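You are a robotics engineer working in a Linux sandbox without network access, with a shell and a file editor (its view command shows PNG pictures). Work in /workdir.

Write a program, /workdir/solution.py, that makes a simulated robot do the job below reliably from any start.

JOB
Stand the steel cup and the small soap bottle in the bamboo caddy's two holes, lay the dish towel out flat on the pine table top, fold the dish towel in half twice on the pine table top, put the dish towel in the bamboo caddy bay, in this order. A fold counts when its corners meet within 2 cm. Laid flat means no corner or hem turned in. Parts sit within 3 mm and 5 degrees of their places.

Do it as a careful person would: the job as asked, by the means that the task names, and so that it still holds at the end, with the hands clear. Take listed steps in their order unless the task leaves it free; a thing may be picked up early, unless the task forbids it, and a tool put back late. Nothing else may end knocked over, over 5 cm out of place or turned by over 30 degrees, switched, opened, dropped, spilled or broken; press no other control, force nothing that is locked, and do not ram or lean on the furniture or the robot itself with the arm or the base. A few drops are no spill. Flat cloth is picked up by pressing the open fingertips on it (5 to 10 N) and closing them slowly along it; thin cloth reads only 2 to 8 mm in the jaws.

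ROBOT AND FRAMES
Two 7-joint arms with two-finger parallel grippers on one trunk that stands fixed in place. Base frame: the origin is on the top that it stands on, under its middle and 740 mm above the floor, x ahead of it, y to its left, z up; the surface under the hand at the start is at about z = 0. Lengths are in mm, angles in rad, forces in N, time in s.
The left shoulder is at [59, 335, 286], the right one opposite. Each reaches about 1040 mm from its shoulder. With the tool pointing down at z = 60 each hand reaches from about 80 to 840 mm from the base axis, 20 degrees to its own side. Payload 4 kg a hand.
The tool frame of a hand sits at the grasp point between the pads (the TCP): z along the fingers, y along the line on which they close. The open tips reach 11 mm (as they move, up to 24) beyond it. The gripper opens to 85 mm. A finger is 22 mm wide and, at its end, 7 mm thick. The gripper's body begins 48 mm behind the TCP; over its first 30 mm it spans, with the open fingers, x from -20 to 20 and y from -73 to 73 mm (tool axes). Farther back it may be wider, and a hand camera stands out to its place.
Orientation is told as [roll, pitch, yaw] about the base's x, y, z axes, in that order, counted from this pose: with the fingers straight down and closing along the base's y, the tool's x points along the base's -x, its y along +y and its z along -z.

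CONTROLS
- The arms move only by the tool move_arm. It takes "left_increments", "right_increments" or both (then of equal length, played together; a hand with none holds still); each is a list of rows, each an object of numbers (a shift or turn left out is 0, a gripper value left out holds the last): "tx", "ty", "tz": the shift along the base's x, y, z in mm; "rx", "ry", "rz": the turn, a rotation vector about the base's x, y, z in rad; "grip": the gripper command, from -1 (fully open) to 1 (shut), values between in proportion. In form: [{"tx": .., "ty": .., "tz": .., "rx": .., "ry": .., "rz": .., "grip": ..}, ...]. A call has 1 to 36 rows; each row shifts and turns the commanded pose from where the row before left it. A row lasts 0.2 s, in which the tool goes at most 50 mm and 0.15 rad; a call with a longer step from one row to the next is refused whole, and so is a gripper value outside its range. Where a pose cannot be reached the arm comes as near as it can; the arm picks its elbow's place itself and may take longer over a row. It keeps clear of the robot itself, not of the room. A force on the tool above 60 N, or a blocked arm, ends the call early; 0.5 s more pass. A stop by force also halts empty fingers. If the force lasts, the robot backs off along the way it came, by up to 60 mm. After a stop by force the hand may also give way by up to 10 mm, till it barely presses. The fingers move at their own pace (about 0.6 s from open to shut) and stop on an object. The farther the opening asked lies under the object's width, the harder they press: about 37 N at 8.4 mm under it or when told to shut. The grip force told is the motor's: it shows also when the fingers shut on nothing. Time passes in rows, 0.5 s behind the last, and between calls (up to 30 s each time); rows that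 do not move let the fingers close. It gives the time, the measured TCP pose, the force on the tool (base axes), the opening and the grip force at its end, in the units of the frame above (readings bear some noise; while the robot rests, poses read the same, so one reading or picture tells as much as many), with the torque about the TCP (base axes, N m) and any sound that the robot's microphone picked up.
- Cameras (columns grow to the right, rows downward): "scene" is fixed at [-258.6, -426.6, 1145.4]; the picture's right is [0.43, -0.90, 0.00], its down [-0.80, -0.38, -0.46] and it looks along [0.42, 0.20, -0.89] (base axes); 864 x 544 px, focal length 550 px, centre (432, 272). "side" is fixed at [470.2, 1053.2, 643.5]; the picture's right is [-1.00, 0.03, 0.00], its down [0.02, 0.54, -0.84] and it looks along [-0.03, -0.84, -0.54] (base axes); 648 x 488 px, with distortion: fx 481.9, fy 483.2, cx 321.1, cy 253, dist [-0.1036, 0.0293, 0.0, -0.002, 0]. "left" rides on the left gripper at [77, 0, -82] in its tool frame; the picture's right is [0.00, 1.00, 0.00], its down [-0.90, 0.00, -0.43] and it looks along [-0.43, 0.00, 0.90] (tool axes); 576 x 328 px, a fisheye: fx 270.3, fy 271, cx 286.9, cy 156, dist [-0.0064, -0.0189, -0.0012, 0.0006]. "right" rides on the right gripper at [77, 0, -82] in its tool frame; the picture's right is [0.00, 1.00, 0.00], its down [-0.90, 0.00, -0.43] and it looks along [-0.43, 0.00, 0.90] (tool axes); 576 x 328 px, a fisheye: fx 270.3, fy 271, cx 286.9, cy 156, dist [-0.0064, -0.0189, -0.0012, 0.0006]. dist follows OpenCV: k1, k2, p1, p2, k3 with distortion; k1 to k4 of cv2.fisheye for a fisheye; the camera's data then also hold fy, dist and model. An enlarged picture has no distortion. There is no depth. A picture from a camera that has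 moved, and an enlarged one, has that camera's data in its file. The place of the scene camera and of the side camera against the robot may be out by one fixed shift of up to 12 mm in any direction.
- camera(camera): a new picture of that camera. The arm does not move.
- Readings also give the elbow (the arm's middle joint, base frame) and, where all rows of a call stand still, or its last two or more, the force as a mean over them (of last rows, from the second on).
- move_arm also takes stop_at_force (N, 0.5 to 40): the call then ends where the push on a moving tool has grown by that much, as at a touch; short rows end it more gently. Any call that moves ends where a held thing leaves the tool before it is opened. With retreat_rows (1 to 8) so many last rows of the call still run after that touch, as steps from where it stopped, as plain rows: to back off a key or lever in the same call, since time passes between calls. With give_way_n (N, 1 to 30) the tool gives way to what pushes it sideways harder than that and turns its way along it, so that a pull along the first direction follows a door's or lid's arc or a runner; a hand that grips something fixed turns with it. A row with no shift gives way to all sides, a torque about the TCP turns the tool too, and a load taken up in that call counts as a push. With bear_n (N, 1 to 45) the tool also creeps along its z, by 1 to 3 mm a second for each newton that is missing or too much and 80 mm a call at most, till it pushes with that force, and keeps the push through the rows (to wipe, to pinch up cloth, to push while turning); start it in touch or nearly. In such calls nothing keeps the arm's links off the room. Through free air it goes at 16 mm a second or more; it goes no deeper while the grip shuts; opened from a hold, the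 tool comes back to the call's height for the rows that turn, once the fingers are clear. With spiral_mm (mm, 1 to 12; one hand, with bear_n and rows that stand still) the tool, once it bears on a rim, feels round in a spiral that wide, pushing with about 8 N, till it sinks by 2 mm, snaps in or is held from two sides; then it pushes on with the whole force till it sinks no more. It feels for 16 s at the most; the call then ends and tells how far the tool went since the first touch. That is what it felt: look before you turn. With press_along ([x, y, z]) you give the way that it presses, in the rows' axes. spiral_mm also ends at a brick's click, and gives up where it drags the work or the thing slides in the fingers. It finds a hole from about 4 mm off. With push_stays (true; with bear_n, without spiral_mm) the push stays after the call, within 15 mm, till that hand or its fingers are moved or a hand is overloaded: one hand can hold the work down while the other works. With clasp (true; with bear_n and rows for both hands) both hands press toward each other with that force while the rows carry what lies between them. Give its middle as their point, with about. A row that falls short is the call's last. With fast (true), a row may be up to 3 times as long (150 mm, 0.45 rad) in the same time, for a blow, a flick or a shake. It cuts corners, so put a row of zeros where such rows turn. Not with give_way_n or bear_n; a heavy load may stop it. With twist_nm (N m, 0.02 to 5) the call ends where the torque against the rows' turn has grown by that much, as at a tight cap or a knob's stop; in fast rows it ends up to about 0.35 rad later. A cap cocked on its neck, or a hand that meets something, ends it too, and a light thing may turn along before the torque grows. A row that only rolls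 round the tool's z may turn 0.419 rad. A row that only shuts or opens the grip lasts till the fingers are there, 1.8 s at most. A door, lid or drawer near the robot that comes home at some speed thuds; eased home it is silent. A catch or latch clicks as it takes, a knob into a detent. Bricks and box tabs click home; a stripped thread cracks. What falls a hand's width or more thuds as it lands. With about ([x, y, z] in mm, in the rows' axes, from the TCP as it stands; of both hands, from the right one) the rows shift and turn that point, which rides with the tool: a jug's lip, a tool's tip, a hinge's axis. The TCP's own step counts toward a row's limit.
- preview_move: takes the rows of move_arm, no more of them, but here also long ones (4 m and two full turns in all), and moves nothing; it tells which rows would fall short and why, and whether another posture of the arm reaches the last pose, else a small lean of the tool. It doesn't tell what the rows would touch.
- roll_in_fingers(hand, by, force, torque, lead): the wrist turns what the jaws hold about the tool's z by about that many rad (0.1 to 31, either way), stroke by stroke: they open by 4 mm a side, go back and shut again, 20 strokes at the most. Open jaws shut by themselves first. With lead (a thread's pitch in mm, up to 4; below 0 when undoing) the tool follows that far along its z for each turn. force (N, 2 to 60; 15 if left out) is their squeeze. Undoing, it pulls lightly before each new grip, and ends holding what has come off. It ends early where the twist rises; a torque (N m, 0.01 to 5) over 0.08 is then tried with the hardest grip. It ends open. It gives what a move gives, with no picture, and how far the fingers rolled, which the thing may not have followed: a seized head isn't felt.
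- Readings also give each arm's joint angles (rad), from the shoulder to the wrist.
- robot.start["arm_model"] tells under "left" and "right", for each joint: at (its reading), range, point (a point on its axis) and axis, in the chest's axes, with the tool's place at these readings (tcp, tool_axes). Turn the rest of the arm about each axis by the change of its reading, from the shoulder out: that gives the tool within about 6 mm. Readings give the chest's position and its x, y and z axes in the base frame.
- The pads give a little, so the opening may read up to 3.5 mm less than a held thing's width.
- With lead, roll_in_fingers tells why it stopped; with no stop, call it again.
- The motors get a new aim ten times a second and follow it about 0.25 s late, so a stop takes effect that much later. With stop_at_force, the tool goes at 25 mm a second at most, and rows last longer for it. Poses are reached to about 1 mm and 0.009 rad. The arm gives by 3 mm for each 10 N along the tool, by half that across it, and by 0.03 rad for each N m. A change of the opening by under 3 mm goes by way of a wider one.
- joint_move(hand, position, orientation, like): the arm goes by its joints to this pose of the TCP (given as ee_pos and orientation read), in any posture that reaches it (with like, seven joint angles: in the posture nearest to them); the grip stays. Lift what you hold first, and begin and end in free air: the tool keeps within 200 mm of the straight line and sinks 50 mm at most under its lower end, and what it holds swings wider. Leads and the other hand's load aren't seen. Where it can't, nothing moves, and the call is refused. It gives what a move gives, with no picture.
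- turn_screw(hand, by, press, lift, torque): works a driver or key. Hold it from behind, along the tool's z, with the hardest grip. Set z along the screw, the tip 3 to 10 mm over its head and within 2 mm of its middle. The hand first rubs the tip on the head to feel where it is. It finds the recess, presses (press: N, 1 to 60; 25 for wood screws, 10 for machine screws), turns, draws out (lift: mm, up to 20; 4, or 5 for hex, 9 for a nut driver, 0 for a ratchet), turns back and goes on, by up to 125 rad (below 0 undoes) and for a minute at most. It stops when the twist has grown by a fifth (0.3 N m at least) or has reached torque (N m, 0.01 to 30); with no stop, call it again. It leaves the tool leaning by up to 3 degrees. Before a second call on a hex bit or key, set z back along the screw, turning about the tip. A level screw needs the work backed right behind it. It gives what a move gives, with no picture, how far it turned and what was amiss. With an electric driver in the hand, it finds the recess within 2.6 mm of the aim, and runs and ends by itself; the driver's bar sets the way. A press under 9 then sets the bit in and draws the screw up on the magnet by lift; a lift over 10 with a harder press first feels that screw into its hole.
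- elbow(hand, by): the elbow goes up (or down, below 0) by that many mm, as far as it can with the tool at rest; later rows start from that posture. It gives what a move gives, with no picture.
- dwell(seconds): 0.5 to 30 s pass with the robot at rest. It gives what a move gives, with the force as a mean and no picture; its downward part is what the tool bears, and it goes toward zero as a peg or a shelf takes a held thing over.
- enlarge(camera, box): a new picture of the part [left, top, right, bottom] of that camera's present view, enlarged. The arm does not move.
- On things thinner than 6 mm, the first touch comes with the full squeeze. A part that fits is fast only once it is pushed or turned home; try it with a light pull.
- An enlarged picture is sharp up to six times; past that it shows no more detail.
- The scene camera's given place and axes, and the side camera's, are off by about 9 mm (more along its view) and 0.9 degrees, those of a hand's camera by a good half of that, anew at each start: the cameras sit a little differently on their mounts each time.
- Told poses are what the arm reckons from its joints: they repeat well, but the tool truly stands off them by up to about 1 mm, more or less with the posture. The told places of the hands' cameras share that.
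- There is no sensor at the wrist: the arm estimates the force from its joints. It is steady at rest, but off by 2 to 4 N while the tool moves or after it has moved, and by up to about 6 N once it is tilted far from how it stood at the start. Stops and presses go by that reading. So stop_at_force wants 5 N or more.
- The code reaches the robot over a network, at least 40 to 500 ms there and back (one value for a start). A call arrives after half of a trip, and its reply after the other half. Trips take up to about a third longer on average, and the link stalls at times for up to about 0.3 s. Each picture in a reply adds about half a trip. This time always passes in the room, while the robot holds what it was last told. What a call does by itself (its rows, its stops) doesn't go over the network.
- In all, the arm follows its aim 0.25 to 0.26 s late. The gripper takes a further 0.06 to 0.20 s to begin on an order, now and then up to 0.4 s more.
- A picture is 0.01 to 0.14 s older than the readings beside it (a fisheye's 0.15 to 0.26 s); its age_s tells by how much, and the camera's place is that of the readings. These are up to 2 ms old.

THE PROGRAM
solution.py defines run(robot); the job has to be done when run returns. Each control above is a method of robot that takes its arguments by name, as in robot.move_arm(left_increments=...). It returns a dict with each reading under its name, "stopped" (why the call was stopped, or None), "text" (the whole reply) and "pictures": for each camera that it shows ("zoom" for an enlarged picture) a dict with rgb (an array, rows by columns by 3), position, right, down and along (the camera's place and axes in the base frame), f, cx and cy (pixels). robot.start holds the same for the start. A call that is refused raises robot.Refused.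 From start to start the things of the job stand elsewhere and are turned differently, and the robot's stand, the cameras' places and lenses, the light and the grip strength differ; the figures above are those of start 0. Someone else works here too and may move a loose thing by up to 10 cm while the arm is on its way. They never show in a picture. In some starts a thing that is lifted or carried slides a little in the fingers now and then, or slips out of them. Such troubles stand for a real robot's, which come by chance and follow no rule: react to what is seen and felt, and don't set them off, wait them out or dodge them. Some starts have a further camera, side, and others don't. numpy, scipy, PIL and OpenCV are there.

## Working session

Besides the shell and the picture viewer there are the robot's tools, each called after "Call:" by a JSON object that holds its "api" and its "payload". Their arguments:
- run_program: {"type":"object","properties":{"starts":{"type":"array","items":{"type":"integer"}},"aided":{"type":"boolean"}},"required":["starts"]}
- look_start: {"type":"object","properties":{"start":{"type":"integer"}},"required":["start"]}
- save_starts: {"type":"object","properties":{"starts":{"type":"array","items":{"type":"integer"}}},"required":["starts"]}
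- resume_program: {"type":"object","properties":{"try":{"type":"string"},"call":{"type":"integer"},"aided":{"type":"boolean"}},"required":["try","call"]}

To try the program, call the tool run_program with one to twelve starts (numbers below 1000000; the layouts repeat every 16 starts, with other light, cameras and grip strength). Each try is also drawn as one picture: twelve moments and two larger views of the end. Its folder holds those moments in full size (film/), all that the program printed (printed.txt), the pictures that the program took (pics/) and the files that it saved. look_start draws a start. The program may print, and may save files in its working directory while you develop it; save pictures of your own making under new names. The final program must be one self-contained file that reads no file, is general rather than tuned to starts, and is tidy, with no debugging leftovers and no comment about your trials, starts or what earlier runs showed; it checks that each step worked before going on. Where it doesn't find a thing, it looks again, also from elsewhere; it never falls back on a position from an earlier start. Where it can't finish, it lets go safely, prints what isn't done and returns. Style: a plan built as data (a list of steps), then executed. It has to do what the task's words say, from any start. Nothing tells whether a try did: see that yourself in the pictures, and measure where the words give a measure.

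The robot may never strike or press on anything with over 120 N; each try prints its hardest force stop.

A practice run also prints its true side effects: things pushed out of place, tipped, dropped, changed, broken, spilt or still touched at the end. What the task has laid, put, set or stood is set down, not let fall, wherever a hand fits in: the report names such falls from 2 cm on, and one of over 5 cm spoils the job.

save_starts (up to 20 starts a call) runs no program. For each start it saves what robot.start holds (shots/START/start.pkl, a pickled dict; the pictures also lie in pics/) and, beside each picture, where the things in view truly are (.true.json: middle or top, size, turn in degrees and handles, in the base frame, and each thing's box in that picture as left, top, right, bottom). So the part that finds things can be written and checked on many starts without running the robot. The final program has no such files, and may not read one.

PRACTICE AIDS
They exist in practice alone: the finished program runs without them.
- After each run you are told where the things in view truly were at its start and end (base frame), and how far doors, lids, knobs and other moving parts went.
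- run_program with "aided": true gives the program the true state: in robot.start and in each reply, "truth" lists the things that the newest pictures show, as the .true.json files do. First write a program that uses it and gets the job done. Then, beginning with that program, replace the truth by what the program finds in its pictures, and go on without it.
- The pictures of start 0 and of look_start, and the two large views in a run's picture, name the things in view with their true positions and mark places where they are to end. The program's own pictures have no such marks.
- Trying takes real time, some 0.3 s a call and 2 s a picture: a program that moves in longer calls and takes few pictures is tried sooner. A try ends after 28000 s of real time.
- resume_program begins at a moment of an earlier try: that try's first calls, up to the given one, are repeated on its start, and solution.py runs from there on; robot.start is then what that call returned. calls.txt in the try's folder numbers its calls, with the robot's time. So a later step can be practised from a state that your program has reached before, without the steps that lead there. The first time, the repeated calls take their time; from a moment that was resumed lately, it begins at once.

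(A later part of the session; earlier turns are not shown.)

```bash
cd /workdir && cat dev/p1_motion.py
```

```text
# ---------------------------------------------------------------- the arms and the room

FULL_GAP = 85.0
MOST_TWIST = 1.9
ARM_BALLS, CAREFUL_ROWS = 8, 7
STILL = {"tx": 0.0}
JOINT_MARGINS = np.array([0.25, 0.25, 0.25, 0.04, 0.25, 0.2, 0.25])
HAND_BALLS = np.array([
    [0, 0, -68, 36], [0, 0, -110, 42], [0, 0, -160, 48], [0, 0, -215, 48], [0, 0, -265, 48],
    [77, 0, -86, 22], [45, 0, -115, 22], [55, 25, -165, 26], [55, -25, -165, 26],
    [0, -14, -40, 17], [0, 14, -40, 17], [0, -4, 6, 11], [0, 4, 6, 11]], float)
NO_LOAD = HAND_BALLS[0]
FINGER_SIDES = np.r_[np.zeros(len(HAND_BALLS) - 3), -1, 1, -1, 1]
MAST_BALLS = np.array([[-0.27 * max(z - 130, 0), 0, z, 45] for z in range(40, 760, 70)]
                      + [[-113, 0, 830, 75]], float)


class Chain:
    """The kinematics of one arm, for many postures at once."""

    def __init__(self, model, chest):
        self.zero = np.array(model["at"])
        self.low, self.high = np.array(model["range"]).T
        self.points = np.array(model["point"]) + chest
        self.axes = unit(model["axis"])
        self.skew = np.cross(np.eye(3), self.axes[:, None, :])
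        self.tcp = np.array(model["tcp"]) + chest
        self.tool = Rotation.from_matrix(np.array(model["tool_axes"]).T).as_matrix()
        self.load = NO_LOAD

    def forward(self, q):
        change = (q - self.zero)[..., None, None]
        local = np.eye(3) + np.sin(change) * self.skew + (1 - np.cos(change)) * (self.skew @ self.skew)
        R, shift = np.tile(np.eye(3), (len(q), 1, 1)), np.zeros((len(q), 3))
        points, axes = np.empty((2, len(q), 7, 3))
        for j, point in enumerate(self.points):
            points[:, j], axes[:, j] = R @ point + shift, R @ self.axes[j]
            R = R @ local[:, j]
            shift = points[:, j] - R @ point
        return points, axes, R @ self.tcp + shift, R @ self.tool

    def solve(self, q, pose, rounds):
        """Least-norm steps toward a pose, as the arm takes them; gives postures and misses in mm."""
        for k in range(rounds + 1):
            points, axes, tcp, R = self.forward(q)
            error = np.hstack([(pose.p - tcp) / 1000, turn_between(R, pose.R)])
            if k == rounds:
                break
            J = np.concatenate([np.cross(axes, tcp[:, None] - points) / 1000, axes], axis=2)
            gram = np.swapaxes(J, 1, 2) @ J + 2e-4 * np.eye(6)
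            step = (J @ np.linalg.solve(gram, error[..., None]))[..., 0]
            q = q + step / np.maximum(1, np.abs(step).max(axis=1, keepdims=True) / 0.5)
        return q, np.linalg.norm(error * [1000, 1000, 1000, 200, 200, 200], axis=1)

    def postures(self, pose):
        """Postures that reach a pose, with the elbow swung from one side over the top to the other."""
        shoulder, wrist = self.points[1], pose.p - dist(self.tcp, self.points[5]) * pose.R[:, 2]
        upper, fore = dist(self.points[3], shoulder), dist(self.points[5], self.points[3])
        line, span = unit(wrist - shoulder), dist(wrist, shoulder)
        along, top = (upper ** 2 - fore ** 2 + span ** 2) / (2 * span), unit(UP - line[2] * line)
        around = toward(np.linspace(-1.4, 1.4, 29)).T @ [top, np.cross(line, top)]
        elbows = shoulder + along * line + np.sqrt(max(upper ** 2 - along ** 2, 1)) * around
        q = np.tile([0, 0.6, 0, 1.5, 0, 1.0, 0], (len(elbows), 1))
        for j in range(7):
            points, axes, _, R = self.forward(q)
            have, want = ((points[:, 3] - shoulder, elbows - shoulder), (points[:, 5] - points[:, 3], wrist - points[:, 3]),
                          (R[..., 2], pose.R[:, 2]), (R[..., 0], pose.R[:, 0]))[j // 2]
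            have, want = np.cross(axes[:, j], have), np.cross(axes[:, j], want)
            q[:, j] += np.arctan2((np.cross(have, want) * axes[:, j]).sum(axis=1), (have * want).sum(axis=1))
        q, miss = self.solve(q, pose, 4)
        q = wrap(np.r_[q[miss < 1], q[miss < 1] * [1, -1, 1, 1, 1, 1, 1] + [np.pi, 0, np.pi, 0, 0, 0, 0]])
        return q[(self.slack(q) > 0) & (np.abs(q[:, 2]) < MOST_TWIST)]

    def slack(self, q):
        """How far the joints stay from where the arm begins to dodge their ends."""
        return (np.minimum(q - self.low, self.high - q) - JOINT_MARGINS).min(axis=1)

    def follow(self, q, poses):
        """The postures that the arm passes along poses (poses, postures, joints), and its worst misses."""
        trail, miss = [], 0
        for pose in poses:
            q, off = self.solve(q, pose, 2)
            trail.append(q)
            miss = np.maximum(miss, off)
        return np.array(trail), miss

    def balls(self, q, gap):
        """Balls that cover the arm and its load: middles (postures, balls, 3) and radii; the last four are the fingers."""
        points, _, tcp, R = self.forward(q)
        shoulder, elbow, wrist = points[:, 1], points[:, 3], points[:, 5]
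        links = [shoulder + (elbow - shoulder) * k for k in (0.4, 0.6, 0.8, 1.0)]
        links += [elbow + (wrist - elbow) * k for k in (0.25, 0.5, 0.75, 1.0)]
        parts = np.r_[[self.load], HAND_BALLS]
        hand = parts[:, :3] + np.reshape(gap, (-1, 1, 1)) / 2 * FINGER_SIDES[:, None] * [0, 1, 0]
        middles = np.concatenate([np.stack(links, 1), tcp[:, None] + hand @ np.swapaxes(R, 1, 2)], axis=1)
        return middles, np.r_[52, 52, 54, 58, 52, 48, 48, 54, parts[:, 3]]


@dataclass
class Room:
    """The two walls at the table, the wall cabinet with its lamp over it, and what stands on it."""
    back: float
    right: float
    things: dict = field(default_factory=dict)

    CABINET_DEPTH, CABINET_HEIGHT = 402.0, 676.0
    LAMP_FROM_WALL, LAMP_HALF, LAMP_HEIGHT = 360.0, 25.0, 660.0
    DOOR_FROM_CORNER, DOOR_FRAME = 630.0, 30.0

    def clearance(self, middles, radii, but=None):
        x, y, z = np.moveaxis(middles, -1, 0)
        under, before = self.CABINET_HEIGHT - z, self.back - self.CABINET_DEPTH - x
        beside, behind = y - self.right - self.DOOR_FRAME, x - self.back + self.DOOR_FROM_CORNER
        lamp = outside(self.LAMP_HEIGHT - z, np.abs(self.back - self.LAMP_FROM_WALL - x) - self.LAMP_HALF)
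        gaps = [self.back - x, y - self.right, outside(under, before), outside(beside, behind), lamp]
        for middle, axis, half, rounding, top in (self.things[name] for name in self.things if name != but):
            off = middles[..., :2] - middle
            level = outside(np.abs(off @ axis) - half[0], np.abs(off @ across(axis)) - half[1]) - rounding
            gaps.append(outside(level, z - top))
        free = np.min(gaps, axis=0) - radii
        free[:, :-4] = np.minimum(free[:, :-4], z[:, :-4] - radii[:-4])
        return free.min(axis=1)

    def put(self, name, middle, top, half=(0, 0), axis=(1, 0), rounding=0.0):
        self.things[name] = (np.array(middle[:2], float), np.array(axis, float), half, rounding, top)


def outside(a, b):
    """The signed distance from a corner whose faces lie at the signed distances a and b."""
    return np.hypot(np.maximum(a, 0), np.maximum(b, 0)) + np.minimum(np.maximum(a, b), 0)


def ball_gap(middles, radii, others, other_radii):
    apart = np.linalg.norm(middles[..., :, None, :] - others[..., None, :, :], axis=-1)
    return (apart - radii[:, None] - other_radii).min(axis=(-1, -2))


class Body:
    """Moves the two arms and keeps them clear of the room."""

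    def __init__(self, robot):
        self.robot, self.state, self.room, self.target = robot, robot.start, None, None
        chest = np.array(robot.start["chest position"])
        self.chains = {hand: Chain(robot.start["arm_model"][hand], chest) for hand in HANDS}
        self.random = np.random.default_rng(0)

    def pose(self, hand):
        R = Rotation.from_euler("xyz", self.state[hand + "_orientation"]).as_matrix() @ np.diag([-1.0, 1, -1])
        return Pose(np.array(self.state[hand + "_ee_pos"], float), R)

    def joints(self, hand):
        return np.array([self.state[hand + "_joint angles"]], float)

    def gap(self, hand):
        return self.state[hand + "_finger_gap"]

    def force(self, hand):
        return np.array(self.state[hand + "_wrist_force"], float)

    def call(self, control, **arguments):
        try:
            self.state = getattr(self.robot, control)(**arguments)
        except self.robot.Refused as refusal:
            raise Trouble(f"{control} was refused: {refusal}") from refusal
        return self.state["stopped"]

    def balls(self, hand):
        return self.chains[hand].balls(self.joints(hand), self.gap(hand))

    def clearance(self, hand, q, gap=None, alone=False):
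        """How far an arm keeps from the room, the mast and, unless `alone`, the other arm and the thing it is after."""
        middles, radii = self.chains[hand].balls(q, self.gap(hand) if gap is None else gap)
        free = np.minimum(self.room.clearance(middles, radii, self.target if alone else None),
                          ball_gap(middles, radii, MAST_BALLS[:, :3], MAST_BALLS[:, 3]) - 10)
        if not alone:
            free = np.minimum(free, ball_gap(middles, radii, *self.balls(other_hand(hand))) - 10)
        return free

    def gaps(self, hand, poses):
        gaps = [self.gap(hand)]
        for pose in poses:
            gaps.append(gaps[-1] if pose.gap is None else pose.gap)
        return np.array(gaps[1:], float)

    def rate(self, hand, q, path, later=()):
        """The merit of each posture for a path, and for poses to come `later`, when the other arm has moved.

        Below zero it will not do.
        """
        chain, poses = self.chains[hand], densify([*path, *later])
        trail, miss = chain.follow(q, poses)
        flat, gaps = trail.reshape(-1, 7), np.repeat(self.gaps(hand, poses), len(q))
        now = len(densify(path)) * len(q)
        free = self.clearance(hand, flat[:now], gaps[:now])
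        if later:
            free = np.r_[free, self.clearance(hand, flat[now:], gaps[now:], alone=True)]
        points, _, tcp, _ = chain.forward(flat)
        own_side = SIDES[hand] * points[:, 3, 1] - np.minimum(SIDES[hand] * tcp[:, 1] - 120, 190)
        merit = np.min([free, own_side, 600 * chain.slack(flat)], axis=0).reshape(trail.shape[:2]).min(axis=0)
        return np.minimum(np.minimum(merit, 150 - 50 * miss), 40.0)

    def best_posture(self, hand, path, later=()):
        q = self.chains[hand].postures(path[0])
        if not len(q):
            return -1000.0, None
        merit = self.rate(hand, q, path, later)
        best = np.argmax(merit - 2 * np.abs(q[:, 2]) - 2 * np.abs(q - self.joints(hand)).sum(axis=1))
        return float(merit[best]), q[best]

    def choose(self, hand, plans, enough=20.0):
        """Of plans (path, later poses, ...), the first that leaves enough room, or else the roomiest."""
        best = (0.0, None)
        for plan in plans:
            merit = self.best_posture(hand, *plan[:2])[0]
            if merit > best[0]:
                best = (merit, plan)
            if merit >= enough:
                break
        return best[1]

    def go_to_any(self, hand, poses):
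        """Go to one of these poses, if possible to one of the first few by a straight move; False if to none."""
        poses = list(poses)
        for pose in poses[:32]:
            if self.can_glide(hand, [pose], (), 12.0):
                self.move({hand: [pose]}, rest=2)
                return True
        plan = self.choose(hand, (([pose], ()) for pose in poses))
        if plan:
            self.reach(hand, *plan)
        return plan is not None

    def reach(self, hand, path, later=()):
        """Go through free air to the start of a path, in a posture that suits all of it."""
        merit, goal = self.best_posture(hand, path, later)
        if merit < 0:
            raise Trouble(f"the {hand} hand has no room at {np.round(path[0].p)}")
        if not self.can_glide(hand, path, later, min(merit, 20.0) - 3):
            self.swing(hand, goal)
        self.move({hand: path[:1]}, rest=2)

    def can_glide(self, hand, path, later, merit):
        """Whether a straight move of the tool is clear and leaves a posture that suits the path."""
        here, q = self.pose(hand), self.joints(hand)
        if np.linalg.norm(turn_between(here.R, path[0].R)) > 2.6:
            return False
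        if self.rate(hand, q, [here, path[0]])[0] < max(min(merit, self.clearance(hand, q)[0] - 3), 0):
            return False
        q = self.chains[hand].follow(q, densify([here, path[0]]))[0][-1]
        return self.rate(hand, q, path, later)[0] >= max(merit, 0) and abs(q[0, 2]) < MOST_TWIST

    def swing(self, hand, goal):
        """Go by the joints to a posture; where the robot declines a way, try another."""
        for attempt in range(6):
            try:
                for q in self.route(hand, self.joints(hand)[0], goal, detour=attempt > 0):
                    _, _, tcp, R = self.chains[hand].forward(q[None])
                    angles = Rotation.from_matrix(R[0] @ np.diag([-1.0, 1, -1])).as_euler("xyz")
                    stopped = self.call("joint_move", hand=hand, position=tcp[0].tolist(),
                                        orientation=angles.tolist(), like=q.tolist())
                    if stopped or np.abs(self.joints(hand) - q).max() > 0.35:
                        raise Trouble(f"the {hand} arm left its way: {stopped}")
                return
            except Trouble:
                if attempt == 5:
                    raise

    def route(self, hand, start, goal, detour):
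        """Postures to pass on a clear way between two postures, the goal included."""
        chain, ends = self.chains[hand], np.array([start, goal])
        at_ends, lowest = self.clearance(hand, ends) - 3, min(*chain.forward(ends)[2][:, 2], 90.0) - 5

        def clear(a, b, margin, steps=12):
            trail = np.linspace(*np.broadcast_arrays(a, b), steps, axis=1).reshape(-1, 7)
            needed = np.minimum((at_ends + 12 * np.linalg.norm(trail[:, None] - ends, axis=-1)).min(axis=1), margin)
            good = (self.clearance(hand, trail) >= needed) & (chain.forward(trail)[2][:, 2] >= lowest)
            return good.reshape(-1, steps).all(axis=1)

        if not detour and clear(ends[:1], ends[1:], 15, 24)[0]:
            return self.hops(chain, start, goal)
        for spread, count, margin in ((0.25, 100, 15), (0.5, 300, 15), (0.3, 300, 5), (0.7, 800, 5), (0.5, 800, 0)):
            vias = start + (goal - start) * self.random.random((count, 1)) + spread * self.random.normal(size=(count, 7))
            vias = np.clip(vias, chain.low + JOINT_MARGINS, chain.high - JOINT_MARGINS)
            vias = vias[clear(vias, vias, margin, 1)]
            firsts, lasts = (vias[clear(end, vias, margin)] for end in ends)
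            ways = np.array([(start, a, b, goal) for a, b in product(firsts[:100], lasts[:100])]).reshape(-1, 4, 7)
            legs = np.linalg.norm(np.diff(ways, axis=1), axis=-1)
            ways = ways[np.argsort((legs + (legs > 0)).sum(axis=1))[:300]]
            for way in ways[clear(ways[:, 1], ways[:, 2], margin)]:
                if clear(way[:-1], way[1:], margin - 3, 30).all():
                    return [q for a, b in zip(way, way[1:]) if dist(a, b) for q in self.hops(chain, a, b)]
        raise Trouble(f"the {hand} arm finds no clear way")

    @staticmethod
    def hops(chain, a, b):
        """Cuts a straight way of the joints into hops over which the tool strays little."""
        for count in range(1, 9):
            tcp = chain.forward(np.linspace(a, b, 2 * count + 1))[2]
            if np.linalg.norm(tcp[1::2] - (tcp[:-1:2] + tcp[2::2]) / 2, axis=1).max() < 45:
                break
        return list(np.linspace(a, b, count + 1)[1:])

    def lay_out(self, paths, stride=45.0, swing=0.14):
        """The poses of both hands, row by row, from where they stand."""
        poses = {hand: [self.pose(hand)] for hand in paths}
        for goals in zip(*paths.values()):
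            count = max(steps_between(poses[hand][-1], goal, stride, swing) for hand, goal in zip(paths, goals))
            for hand, goal in zip(paths, goals):
                poses[hand] += blend(poses[hand][-1], goal, count)
        return poses

    def snag(self, hand, poses, leeway=5.0):
        """Why a hand cannot go along these poses, if there is a reason."""
        trail, miss = self.chains[hand].follow(self.joints(hand), poses)
        free = self.clearance(hand, trail[:, 0], self.gaps(hand, poses), alone=True)
        if miss[0] > 8:
            return f"the {hand} hand would fall short"
        if free.min() < min(free[0], 0) - leeway:
            return f"the {hand} arm would touch something near {np.round(poses[np.argmin(free)].p)}"
        return None

    def objection(self, poses):
        """Why the hands should not go along these poses, if there is a reason."""
        balls = {hand: self.balls(hand) for hand in HANDS}
        for hand, way in poses.items():
            snag = self.snag(hand, way)
            if snag:
                return snag
            trail = self.chains[hand].follow(self.joints(hand), way)[0]
            balls[hand] = self.chains[hand].balls(trail[:, 0], self.gaps(hand, way))
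        apart = ball_gap(*balls["left"], *balls["right"])
        return "the arms would meet" if apart.min() < min(apart[0], 8) - 4 else None

    def try_moves(self, ways, count=None, **options):
        """Leads each hand along the first `count` poses of the first of its ways that is clear; False if one has none."""
        paths = {hand: next((path for path in ways[hand] if not self.snag(hand, densify([self.pose(hand), *path]), 1.0)), None)
                 for hand in ways}
        if not all(paths.values()) or self.objection(self.lay_out(paths)):
            return False
        self.move({hand: path[:count] for hand, path in paths.items()}, **options)
        return True

    def move_somehow(self, choices, count=None, **options):
        """Makes the first of these moves that can be made."""
        if not any(self.try_moves(ways, count, **options) for ways in choices):
            raise Trouble("the arms have no room to go on")

    def move(self, paths, stride=45.0, swing=0.14, rest=0, **options):
        """Lead one hand or both through poses; with options, tells why the move was stopped, if it was.

        Where an elbow has little room, the way is checked anew every few rows from where the arm has put it.
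        """
        poses = self.lay_out(paths, stride, swing)
        while True:
            objection = self.objection(poses)
            if objection:
                raise Trouble(objection)
            count = len(next(iter(poses.values()))) - 1
            last = bool(options) or count <= CAREFUL_ROWS + 2 or not any(map(self.cramped, poses.items()))
            count = count if last else CAREFUL_ROWS
            stopped = self.play({hand: [row_between(a, b) for a, b in zip(way[:count], way[1:])] + [STILL] * rest * last
                                 for hand, way in poses.items()}, **options)
            if options:
                return stopped
            if stopped:
                raise Trouble(stopped)
            for hand, way in poses.items():
                if dist(self.pose(hand).p, way[count].p) > 12:
                    raise Trouble(f"the {hand} hand fell short of {np.round(way[count].p)}")
            if last:
                return None
            poses = {hand: way[count:] for hand, way in poses.items()}

    def cramped(self, way):
        """Whether an arm's elbow comes near to the room, or its wrist so straight that the elbow's way is in doubt."""
        hand, poses = way
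        trail = self.chains[hand].follow(self.joints(hand), poses)[0][:, 0]
        middles, radii = self.chains[hand].balls(trail, FULL_GAP)
        free = self.room.clearance(middles[:, :ARM_BALLS], radii[:ARM_BALLS])
        return (free < np.where(np.abs(trail[:, 5]).min() < 0.5, 70, 18)).any()

    def play(self, rows, **options):
        for first in range(0, len(next(iter(rows.values()))), 36):
            chunk = {hand + "_increments": r[first:first + 36] for hand, r in rows.items()}
            stopped = self.call("move_arm", **chunk, **options)
            if stopped:
                return stopped
        return None

    def set_gap(self, hands, gap):
        self.play({hand: [{"grip": grip_for(gap)}] for hand in hands})


def row_between(a, b):
    row = dict(zip(("tx", "ty", "tz", "rx", "ry", "rz"), np.r_[b.p - a.p, turn_between(a.R, b.R)].tolist()))
    return row if b.gap is None else {**row, "grip": grip_for(b.gap)}


def tip_reach(gap):
    """How far the fingertips reach beyond the TCP."""
    return 11 + 13.5 * np.sqrt(1 - np.clip(gap / FULL_GAP, 0, 1) ** 2)


def grip_for(gap):
    return float(np.clip(1 - 2 * gap / FULL_GAP, -1, 1))


def other_hand(hand):
    return HANDS[1 - HANDS.index(hand)]
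```

```bash
cd /workdir && cat dev/p2_view.py dev/p3_find.py
```

```text
# ---------------------------------------------------------------- cameras

CAMERA_PLACE = np.array([76.8, 0.0, -81.6])
CAMERA_TILT = 0.4455
CAMERA_AXES = np.array([[0, 1, 0], [-np.cos(CAMERA_TILT), 0, -np.sin(CAMERA_TILT)],
                        [-np.sin(CAMERA_TILT), 0, np.cos(CAMERA_TILT)]])


class View:
    """A picture and its camera; `offset` is the camera's shift and turn on its mount."""

    def __init__(self, picture, offset=None, gap=None):
        self.rgb = np.asarray(picture["rgb"], np.float32)
        self.focal = np.array([picture["f"], picture.get("fy", picture["f"])])
        self.centre = np.array([picture["cx"], picture["cy"]]) - 0.5
        self.model, self.lens = picture.get("model"), picture.get("dist")
        axes = np.array([picture["right"], picture["down"], picture["along"]], float)
        self.told = np.array(picture["position"], float), Rotation.from_matrix(axes).as_matrix()
        self.gap = gap
        self.mount(np.zeros(6) if offset is None else offset)

    def mount(self, offset):
        position, axes = self.told
        self.position, self.axes = position + offset[:3] @ axes, turn(offset[3:]) @ axes

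    def from_tool(self, points):
        position, axes = self.told
        return position + (points - CAMERA_PLACE) @ CAMERA_AXES.T @ axes

    def pixels(self, points):
        local = (points - self.position) @ self.axes.T
        flat = local[..., :2] / np.maximum(local[..., 2:], 1e-3)
        radius = np.maximum(np.linalg.norm(flat, axis=-1, keepdims=True), 1e-9)
        if self.model == "fisheye":
            angle = np.minimum(np.arctan(radius), 1.3)
            flat = flat / radius * angle * np.polyval([*self.lens[::-1], 1], angle ** 2)
            flat = np.where(angle < 1.02, flat, 9.0)
        elif self.model == "radial":
            flat = flat * np.polyval([self.lens[1], self.lens[0], 1], np.minimum(radius, 1.2) ** 2)
        return self.centre + self.focal * flat

    def rays(self, pixels):
        flat = (np.asarray(pixels, float) - self.centre) / self.focal
        if self.model == "fisheye":
            radius = np.maximum(np.linalg.norm(flat, axis=-1, keepdims=True), 1e-9)
            angle = radius
            for _ in range(5):
                angle = radius / np.polyval([*self.lens[::-1], 1], angle ** 2)
            flat = flat / radius * np.tan(np.minimum(angle, 1.4))
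        return unit(np.concatenate([flat, np.ones_like(flat[..., :1])], axis=-1) @ self.axes)

    def on_level(self, pixels, z):
        rays = self.rays(pixels)
        return self.position + rays * (z - self.position[2]) / np.minimum(rays[..., 2:], -1e-3)

    def at_height(self, xy, seen_at, z):
        """Where a point that was taken to be at the height `seen_at` lies if it is at z."""
        share = (self.position[2] - z) / (self.position[2] - seen_at)
        return self.position[:2] + (xy - self.position[:2]) * share

    def free(self):
        """The pixels that the camera's own hand does not hide."""
        mask = np.ones(self.rgb.shape[:2], np.uint8)
        if self.gap is not None:
            half = self.gap / 2
            tip = tip_reach(self.gap)
            for side in (-1, 1):
                finger = [[x * width, side * (half + y), tip + z] for x in (-1, 1) for width, y, z in
                          ((7, -1, 1), (9.5, 8, 0.5), (12, -1, -6), (12, 9, -5), (12, 16, -18), (12, -1, -42))]
                linkage = [[x, side * y, z] for x in (-22, 18) for y, z in
                           ((half + 1, tip - 36), (half + 30, tip - 34), (75, -60), (6, -75), (75, -80))]
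                body = [[x, side * y, z] for x in (-38, 20) for y in (0, 32) for z in (-46, -90)]
                for part in (finger, linkage, body):
                    corners = np.clip(self.pixels(self.from_tool(np.array(part, float))), -3000, 3000)
                    cv2.fillConvexPoly(mask, cv2.convexHull(corners.astype(np.int32)), 0)
        return mask.astype(np.float32)

    def read(self, image, points):
        """The image's values at points of the room; zero outside of it."""
        return read_pixels(image, self.pixels(points))


def read_pixels(image, pixels):
    flat = pixels.reshape(-1, 2).astype(np.float32)
    padded = np.pad(flat, ((0, -len(flat) % 1024), (0, 0))).reshape(-1, 1024, 2)
    values = cv2.remap(image, padded, None, cv2.INTER_LINEAR)
    return values.reshape(-1, *image.shape[2:])[:len(flat)].reshape(pixels.shape[:-1] + image.shape[2:])


class Grid:
    """A map of the table; rows run along x and columns along y."""

    def __init__(self, low, high, step):
        self.low, self.step = np.array(low, float), step
        self.xy = np.stack(np.meshgrid(*[np.arange(a, b, step) for a, b in zip(low, high)], indexing="ij"), axis=-1)

    def level(self, z):
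        return np.concatenate([self.xy, np.full_like(self.xy[..., :1], z)], axis=-1)

    def read(self, image, xy):
        return read_pixels(image, ((xy - self.low) / self.step)[..., ::-1])

    def place(self, index):
        return self.low + np.array(index, float) * self.step

    def peak(self, score):
        index = np.unravel_index(np.argmax(score), score.shape)
        return self.place(index), float(score[index])


def blur(image, sigma):
    return cv2.GaussianBlur(image, (0, 0), sigma)


def ramp(values, low, high):
    return np.clip((values - low) / (high - low), 0, 1).astype(np.float32)


def tints(rgb, sigma=0.8):
    """Per pixel: how yellow and how strong its colour is beside the wood's (0 and 1), and its brightness."""
    logs = np.log(blur(rgb, sigma) + 5)
    green_red, green_blue = logs[..., 1] - logs[..., 0], logs[..., 1] - logs[..., 2]
    wood = (green_red < -0.25) & (green_blue > 0.3) & (green_blue < 0.9) & (logs[..., 0] > 4.3)
    if wood.mean() < 0.02:
        usual = -0.38, 0.55, 4.7
    else:
        usual = np.median(green_red[wood]), np.median(green_blue[wood]), np.median(logs[..., 1][wood])
    return (green_red - usual[0] + 0.62 * (green_blue - usual[1]),
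            (green_blue - green_red) / (usual[1] - usual[0]), np.exp(logs[..., 1] - usual[2]))


def line_points(a, b, count):
    """Points of an edge, and its direction at each."""
    a, b = np.array(a, float), np.array(b, float)
    return np.linspace(a, b, count), np.tile(unit(b - a), (count, 1))


def ring_points(middle, radius, z, count=40):
    around = toward(np.linspace(0, 2 * np.pi, count, endpoint=False)).T
    return np.c_[middle + radius * around, np.full(count, z)], np.c_[-around[:, 1], around[:, 0], np.zeros(count)]


def join(edges):
    return tuple(np.concatenate(part) for part in zip(*edges))


def edge_normals(view, points, tangents):
    pixels = view.pixels(points)
    along = unit(view.pixels(points + 0.5 * tangents) - pixels)
    return pixels, np.stack([-along[..., 1], along[..., 0]], axis=-1)


def fit_edges(view, image, model, start, spreads, reaches, least_step, free=None):
    """Fits a model's edges to steps in an image that fall toward the right of each edge as pictured.

    Gives the model's figures and the share of its edge points that met such a step.
    """
    figures, share = np.array(start, float), 0.0
    for reach in reaches:
        pixels, normals = edge_normals(view, *model(figures))
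        offsets = np.arange(-reach - 1, reach + 1.01, 0.25)
        places = pixels[:, None] + normals[:, None] * offsets[:, None]
        profile = read_pixels(image, places)
        steps = profile[:, :-8] - profile[:, 8:]
        best = np.argmax(steps * (1 - 0.3 * np.abs(offsets[4:-4]) / reach), axis=1)
        window = np.abs(np.arange(steps.shape[1]) - best[:, None]) <= 4
        top = steps[np.arange(len(best)), best]
        weights = np.maximum(steps - 0.6 * top[:, None], 0) * window + 1e-9
        found = pixels + normals * ((weights @ offsets[4:-4]) / weights.sum(axis=1))[:, None]
        visible = read_pixels(np.ones_like(image) if free is None else free, places).min(axis=1) > 0.99
        good = visible & (top > least_step)
        if good.sum() < 8:
            return figures, 0.0

        def misses(trial):
            off = ((view.pixels(model(trial)[0]) - found) * normals).sum(axis=1)
            return np.r_[off[good], (trial - start) / spreads]

        figures = least_squares(misses, figures, loss="cauchy", f_scale=max(0.5, reach / 5), x_scale=spreads).x
        share = (np.abs(misses(figures)[:good.sum()]) < 1).sum() / max(visible.sum(), len(visible) / 2)
    return figures, share


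def pad_outline(gap):
    """The edges of both open finger pads that stand out against the table, in the tool's frame."""
    edges = []
    for side in (-1, 1):
        inner, outer = side * (gap / 2 + 0.3), side * (gap / 2 + 7.5)
        for a, b, count in (([11, outer, -4], [11, outer, 5], 8),
                            ([9.2, outer - side, 10], [9.2, inner + 2 * side, 10], 10),
                            ([5, inner, 11], [-5, inner, 11], 12),
                            ([-11, inner, 3], [-11, inner, -23], 24)):
            edges.append(line_points(*((a, b) if side < 0 else (b, a)), count))
    return join(edges)


def mount_offset(view):
    """How a hand's camera sits on its mount, from where the open fingers show; None if they do not."""
    image = np.log(np.maximum(blur(2 * view.rgb[..., 0] - view.rgb[..., 2], 0.7), 0) + 60)
    points, tangents = pad_outline(view.gap)
    points, tangents = view.from_tool(points), view.from_tool(points + tangents) - view.from_tool(points)
    view.mount(np.zeros(6))
    shifts = np.array(list(product(np.arange(-15, 15.1, 1.0), repeat=3)))
    scores = []
    for part in np.array_split(shifts, 16):
        pixels, normals = edge_normals(view, points - (part @ view.axes)[:, None], tangents)
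        contrast = read_pixels(image, pixels - 2 * normals) - read_pixels(image, pixels + 2 * normals)
        scores.append(np.minimum(contrast, 0.6).mean(axis=1))

    def model(figures):
        view.mount(np.r_[figures[:3], 0, 0, figures[3]])
        return points, tangents

    start = np.r_[shifts[np.argmax(np.concatenate(scores))], 0]
    figures, share = fit_edges(view, image, model, start, np.array([8, 8, 8, 0.01]), (4, 2, 1.5), 0.12)
    return np.r_[figures[:3], 0, 0, figures[3]] if share > 0.7 else None
# ---------------------------------------------------------------- finding the room and the rigid things

TABLE_MAP, TABLE_SIZE = ((-150, -950), (900, 800)), (793.0, 1211.0)
CADDY_HALF, CADDY_TOP, CADDY_FLOOR = np.array([168.0, 103.0]), 40.0, 6.0
BAY_MIDDLE, BAY_HALF = np.array([36.0, 0.0]), np.array([123.0, 95.0])


@dataclass(frozen=True)
class Vessel:
    """A round thing with a hole of its own, given in the caddy's axes.

    `rings` (radius, height) enclose its top, which looks dark in the mix of colours `shade`.
    """
    name: str
    radius: float
    height: float
    grip_height: float
    hole: tuple
    hole_radius: float
    rings: tuple
    shade: tuple


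CUP = Vessel("steel cup", 27.5, 85.0, 70.0, (-128.0, 50.0), 28.5, ((27.5, 85.0),), (1.5, 0.0, -0.9))
BOTTLE = Vessel("soap bottle", 21.0, 118.0, 76.0, (-128.0, -45.0), 22.0,
                ((21.0, 73.0), (21.0, 80.0), (16.5, 89.0), (11.5, 107.0), (7.0, 116.5)), (0.0, 0.6, 0.4))


@dataclass
class Caddy:
    middle: np.ndarray
    yaw: float

    def place(self, local):
        axis = toward(self.yaw)
        return self.middle + np.asarray(local, float) @ np.array([axis, across(axis)])

    def outline(self, empty):
        """The rims of the empty holes and the edges of the top, each with its darker side on the right."""
        edges = []
        for vessel in empty:
            points, tangents = ring_points(self.place(vessel.hole), vessel.hole_radius, CADDY_TOP)
            edges.append((points, -tangents))
        corners = self.place(CADDY_HALF * [[1, 1], [-1, 1], [-1, -1], [1, -1], [1, 1]])
        for a, b in zip(corners, corners[1:]):
            edges.append(line_points(at(a + 0.03 * (b - a), CADDY_TOP), at(b - 0.03 * (b - a), CADDY_TOP), 20))
        return join(edges)


def wall_shade(yellow, strength):
    return ramp(yellow, 0.12, 0.18) * ramp(strength, 0.6, 0.45)


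def find_walls(views):
    """Where the table meets the wall ahead and the wall on the right; None for one that does not show."""
    grid = Grid(*TABLE_MAP, 4.0)
    ahead, beside = 0, 0
    for view, weight in views:
        yellow, strength, _ = tints(view.rgb)
        wood = view.read(ramp(strength, 0.5, 0.7) * ramp(yellow, 0.2, 0.14) * view.free(), grid.level(0))
        wall = view.read(wall_shade(yellow, strength) * view.free(), grid.level(0))
        for cells in (1, 2, 4, 7):
            ahead = ahead + weight * (np.roll(wood, cells, 0) * np.roll(wall, -cells, 0)).sum(axis=1)
            beside = beside + weight * (np.roll(wood, -cells, 1) * np.roll(wall, cells, 1)).sum(axis=0)
    ahead, beside = ndimage.gaussian_filter1d(ahead, 1), ndimage.gaussian_filter1d(beside, 1)
    corner = grid.place([np.argmax(ahead), np.argmax(beside)])
    return [float(c) if votes.max() > 12 else None for c, votes in zip(corner, (ahead, beside))]


def find_caddy(views, yaw=None):
    """The caddy's rough place from its paler wood and its two dark holes, near a yaw if one is given; or None."""
    grid = Grid(*TABLE_MAP, 6.0)
    pale, dark, seen = np.zeros((3,) + grid.xy.shape[:2], np.float32)
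    for view in views:
        yellow, strength, bright = tints(view.rgb)
        wood = view.read(ramp(strength, 0.5, 0.65) * ramp(yellow, 0.3, 0.2) * view.free(), grid.level(CADDY_TOP))
        light = view.read(np.log(bright), grid.level(CADDY_TOP))
        around = blur(light * wood, 4) / (blur(wood, 4) + 1e-3)
        pale += wood * view.read(2 * ramp(yellow, 0.02, 0.07) - 1, grid.level(CADDY_TOP))
        dark += wood * np.clip((around - light) / 0.25, -1, 1)
        seen += wood
    pale, dark = pale / np.maximum(seen, 1), dark / np.maximum(seen, 1)
    offsets = Grid((-222, -222), (223, 223), grid.step).xy
    best = (0.0, None)
    for yaw in np.radians(np.arange(0, 360, 5)) if yaw is None else yaw + np.radians(np.arange(-60, 61, 5)):
        local = offsets @ np.array([toward(yaw), across(toward(yaw))]).T
        out = (np.abs(local) - CADDY_HALF).max(axis=-1)
        shape = np.where(out < 0, 0.4 + 0.6 * (out > -30), -1.0 * (out < 30))
        holes = sum(np.linalg.norm(local - v.hole, axis=-1) < v.hole_radius for v in (CUP, BOTTLE))
        score = (cv2.filter2D(pale, -1, shape / np.abs(shape).sum(), borderType=cv2.BORDER_CONSTANT)
                 + cv2.filter2D(dark, -1, 0.5 * holes / holes.sum(), borderType=cv2.BORDER_CONSTANT))
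        middle, value = grid.peak(score)
        if value > best[0]:
            best = (value, Caddy(middle, float(wrap(yaw))))
    return best[1] if best[0] > 0.45 else None


def fit_caddy(view, rough, empty):
    """The caddy's exact place from its edges, or None if they are not where they should be."""
    image = np.log(blur(view.rgb[..., 1], 0.7) + 10)
    figures, share = fit_edges(view, image, lambda f: Caddy(f[:2], f[2]).outline(empty),
                               np.r_[rough.middle, rough.yaw], np.array([30, 30, 0.2]), (14, 7, 3, 1.5), 0.06, view.free())
    return Caddy(figures[:2], float(figures[2])) if share > 0.55 else None


def disc(radius, step, inner=-1.0):
    reach = np.ceil(radius / step) * step
    away = np.linalg.norm(Grid((-reach, -reach), (reach + 1, reach + 1), step).xy, axis=-1)
    kernel = (away <= radius) & (away > inner)
    return kernel / kernel.sum()


def top_outline(view, vessel, place, foot):
    """The outline of a standing vessel's top as a camera sees it, with the top on its right."""
    points = np.concatenate([ring_points(place, radius, foot + z, 60)[0] for radius, z in vessel.rings])
    pixels = view.pixels(points)
    hull = cv2.convexHull(pixels.astype(np.float32), returnPoints=False)[:, 0]
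    hull = np.r_[hull, hull[0]]
    along = np.r_[0, np.cumsum(np.linalg.norm(np.diff(pixels[hull], axis=0), axis=1))]
    marks = np.linspace(0, along[-1], 48, endpoint=False)
    points = np.stack([np.interp(marks, along, axis) for axis in points[hull].T], axis=1)
    return points, unit(np.roll(points, -1, axis=0) - np.roll(points, 1, axis=0))


def fit_vessel(view, vessel, rough, reach, foot=0.0):
    """The exact place of a vessel that stands near the rough one; None if it does not show there."""
    shade = np.log(blur(view.rgb, 0.7) + 4) @ np.float32(vessel.shade)
    points, tangents = top_outline(view, vessel, rough, foot)
    shifts = Grid((-reach, -reach), (reach + 1, reach + 1), 0.75).level(0).reshape(-1, 3)
    pixels, normals = edge_normals(view, points + shifts[:, None], tangents)
    inner, outer = (read_pixels(shade, pixels + side * normals) for side in (3, -3))
    score = (ramp(outer - inner, 0.05, 0.55) * read_pixels(view.free(), pixels)).mean(axis=1)
    near = np.linalg.norm(shifts - shifts[np.argmax(score)], axis=1) < 3
    return rough + np.average(shifts[near, :2], axis=0, weights=score[near] ** 12) if score.max() > 0.65 else None


def find_vessel(view, vessel, room):
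    """Where the cup or the bottle stands on the table; None if it does not show."""
    grid = Grid((room.back - TABLE_SIZE[0], room.right), (room.back, room.right + TABLE_SIZE[1]), 3.0)
    yellow, strength, bright = tints(view.rgb)
    free = view.free()

    def share(image, z, radius, inner=-1.0):
        return cv2.filter2D(view.read(image * free, grid.level(z)), -1, disc(radius, grid.step, inner))

    if vessel is CUP:
        steel = ramp(strength, 0.55, 0.35) * (1 - wall_shade(yellow, strength))
        score = (share(steel, vessel.height, 24) * np.sqrt(np.abs(share(ramp(bright, 0.9, 0.65), vessel.height, 24)))
                 * share(1 - steel, vessel.height, 42, 32))
    else:
        amber = ramp(strength - 2 * yellow, 1.4, 1.7)
        score = (share(ramp(bright, 0.5, 0.35) * (1 - amber), vessel.height - 5, 8)
                 * np.minimum(share(amber, 82, 20, 12) / 0.45, 1))
    score = blur(score, 1.0)
    for _ in range(3):
        rough, value = grid.peak(score)
        place = fit_vessel(view, vessel, rough, 14) if value > 0.25 else None
        if place is not None:
            return place
        score[np.linalg.norm(grid.xy - rough, axis=-1) < 30] = 0
    return None
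```

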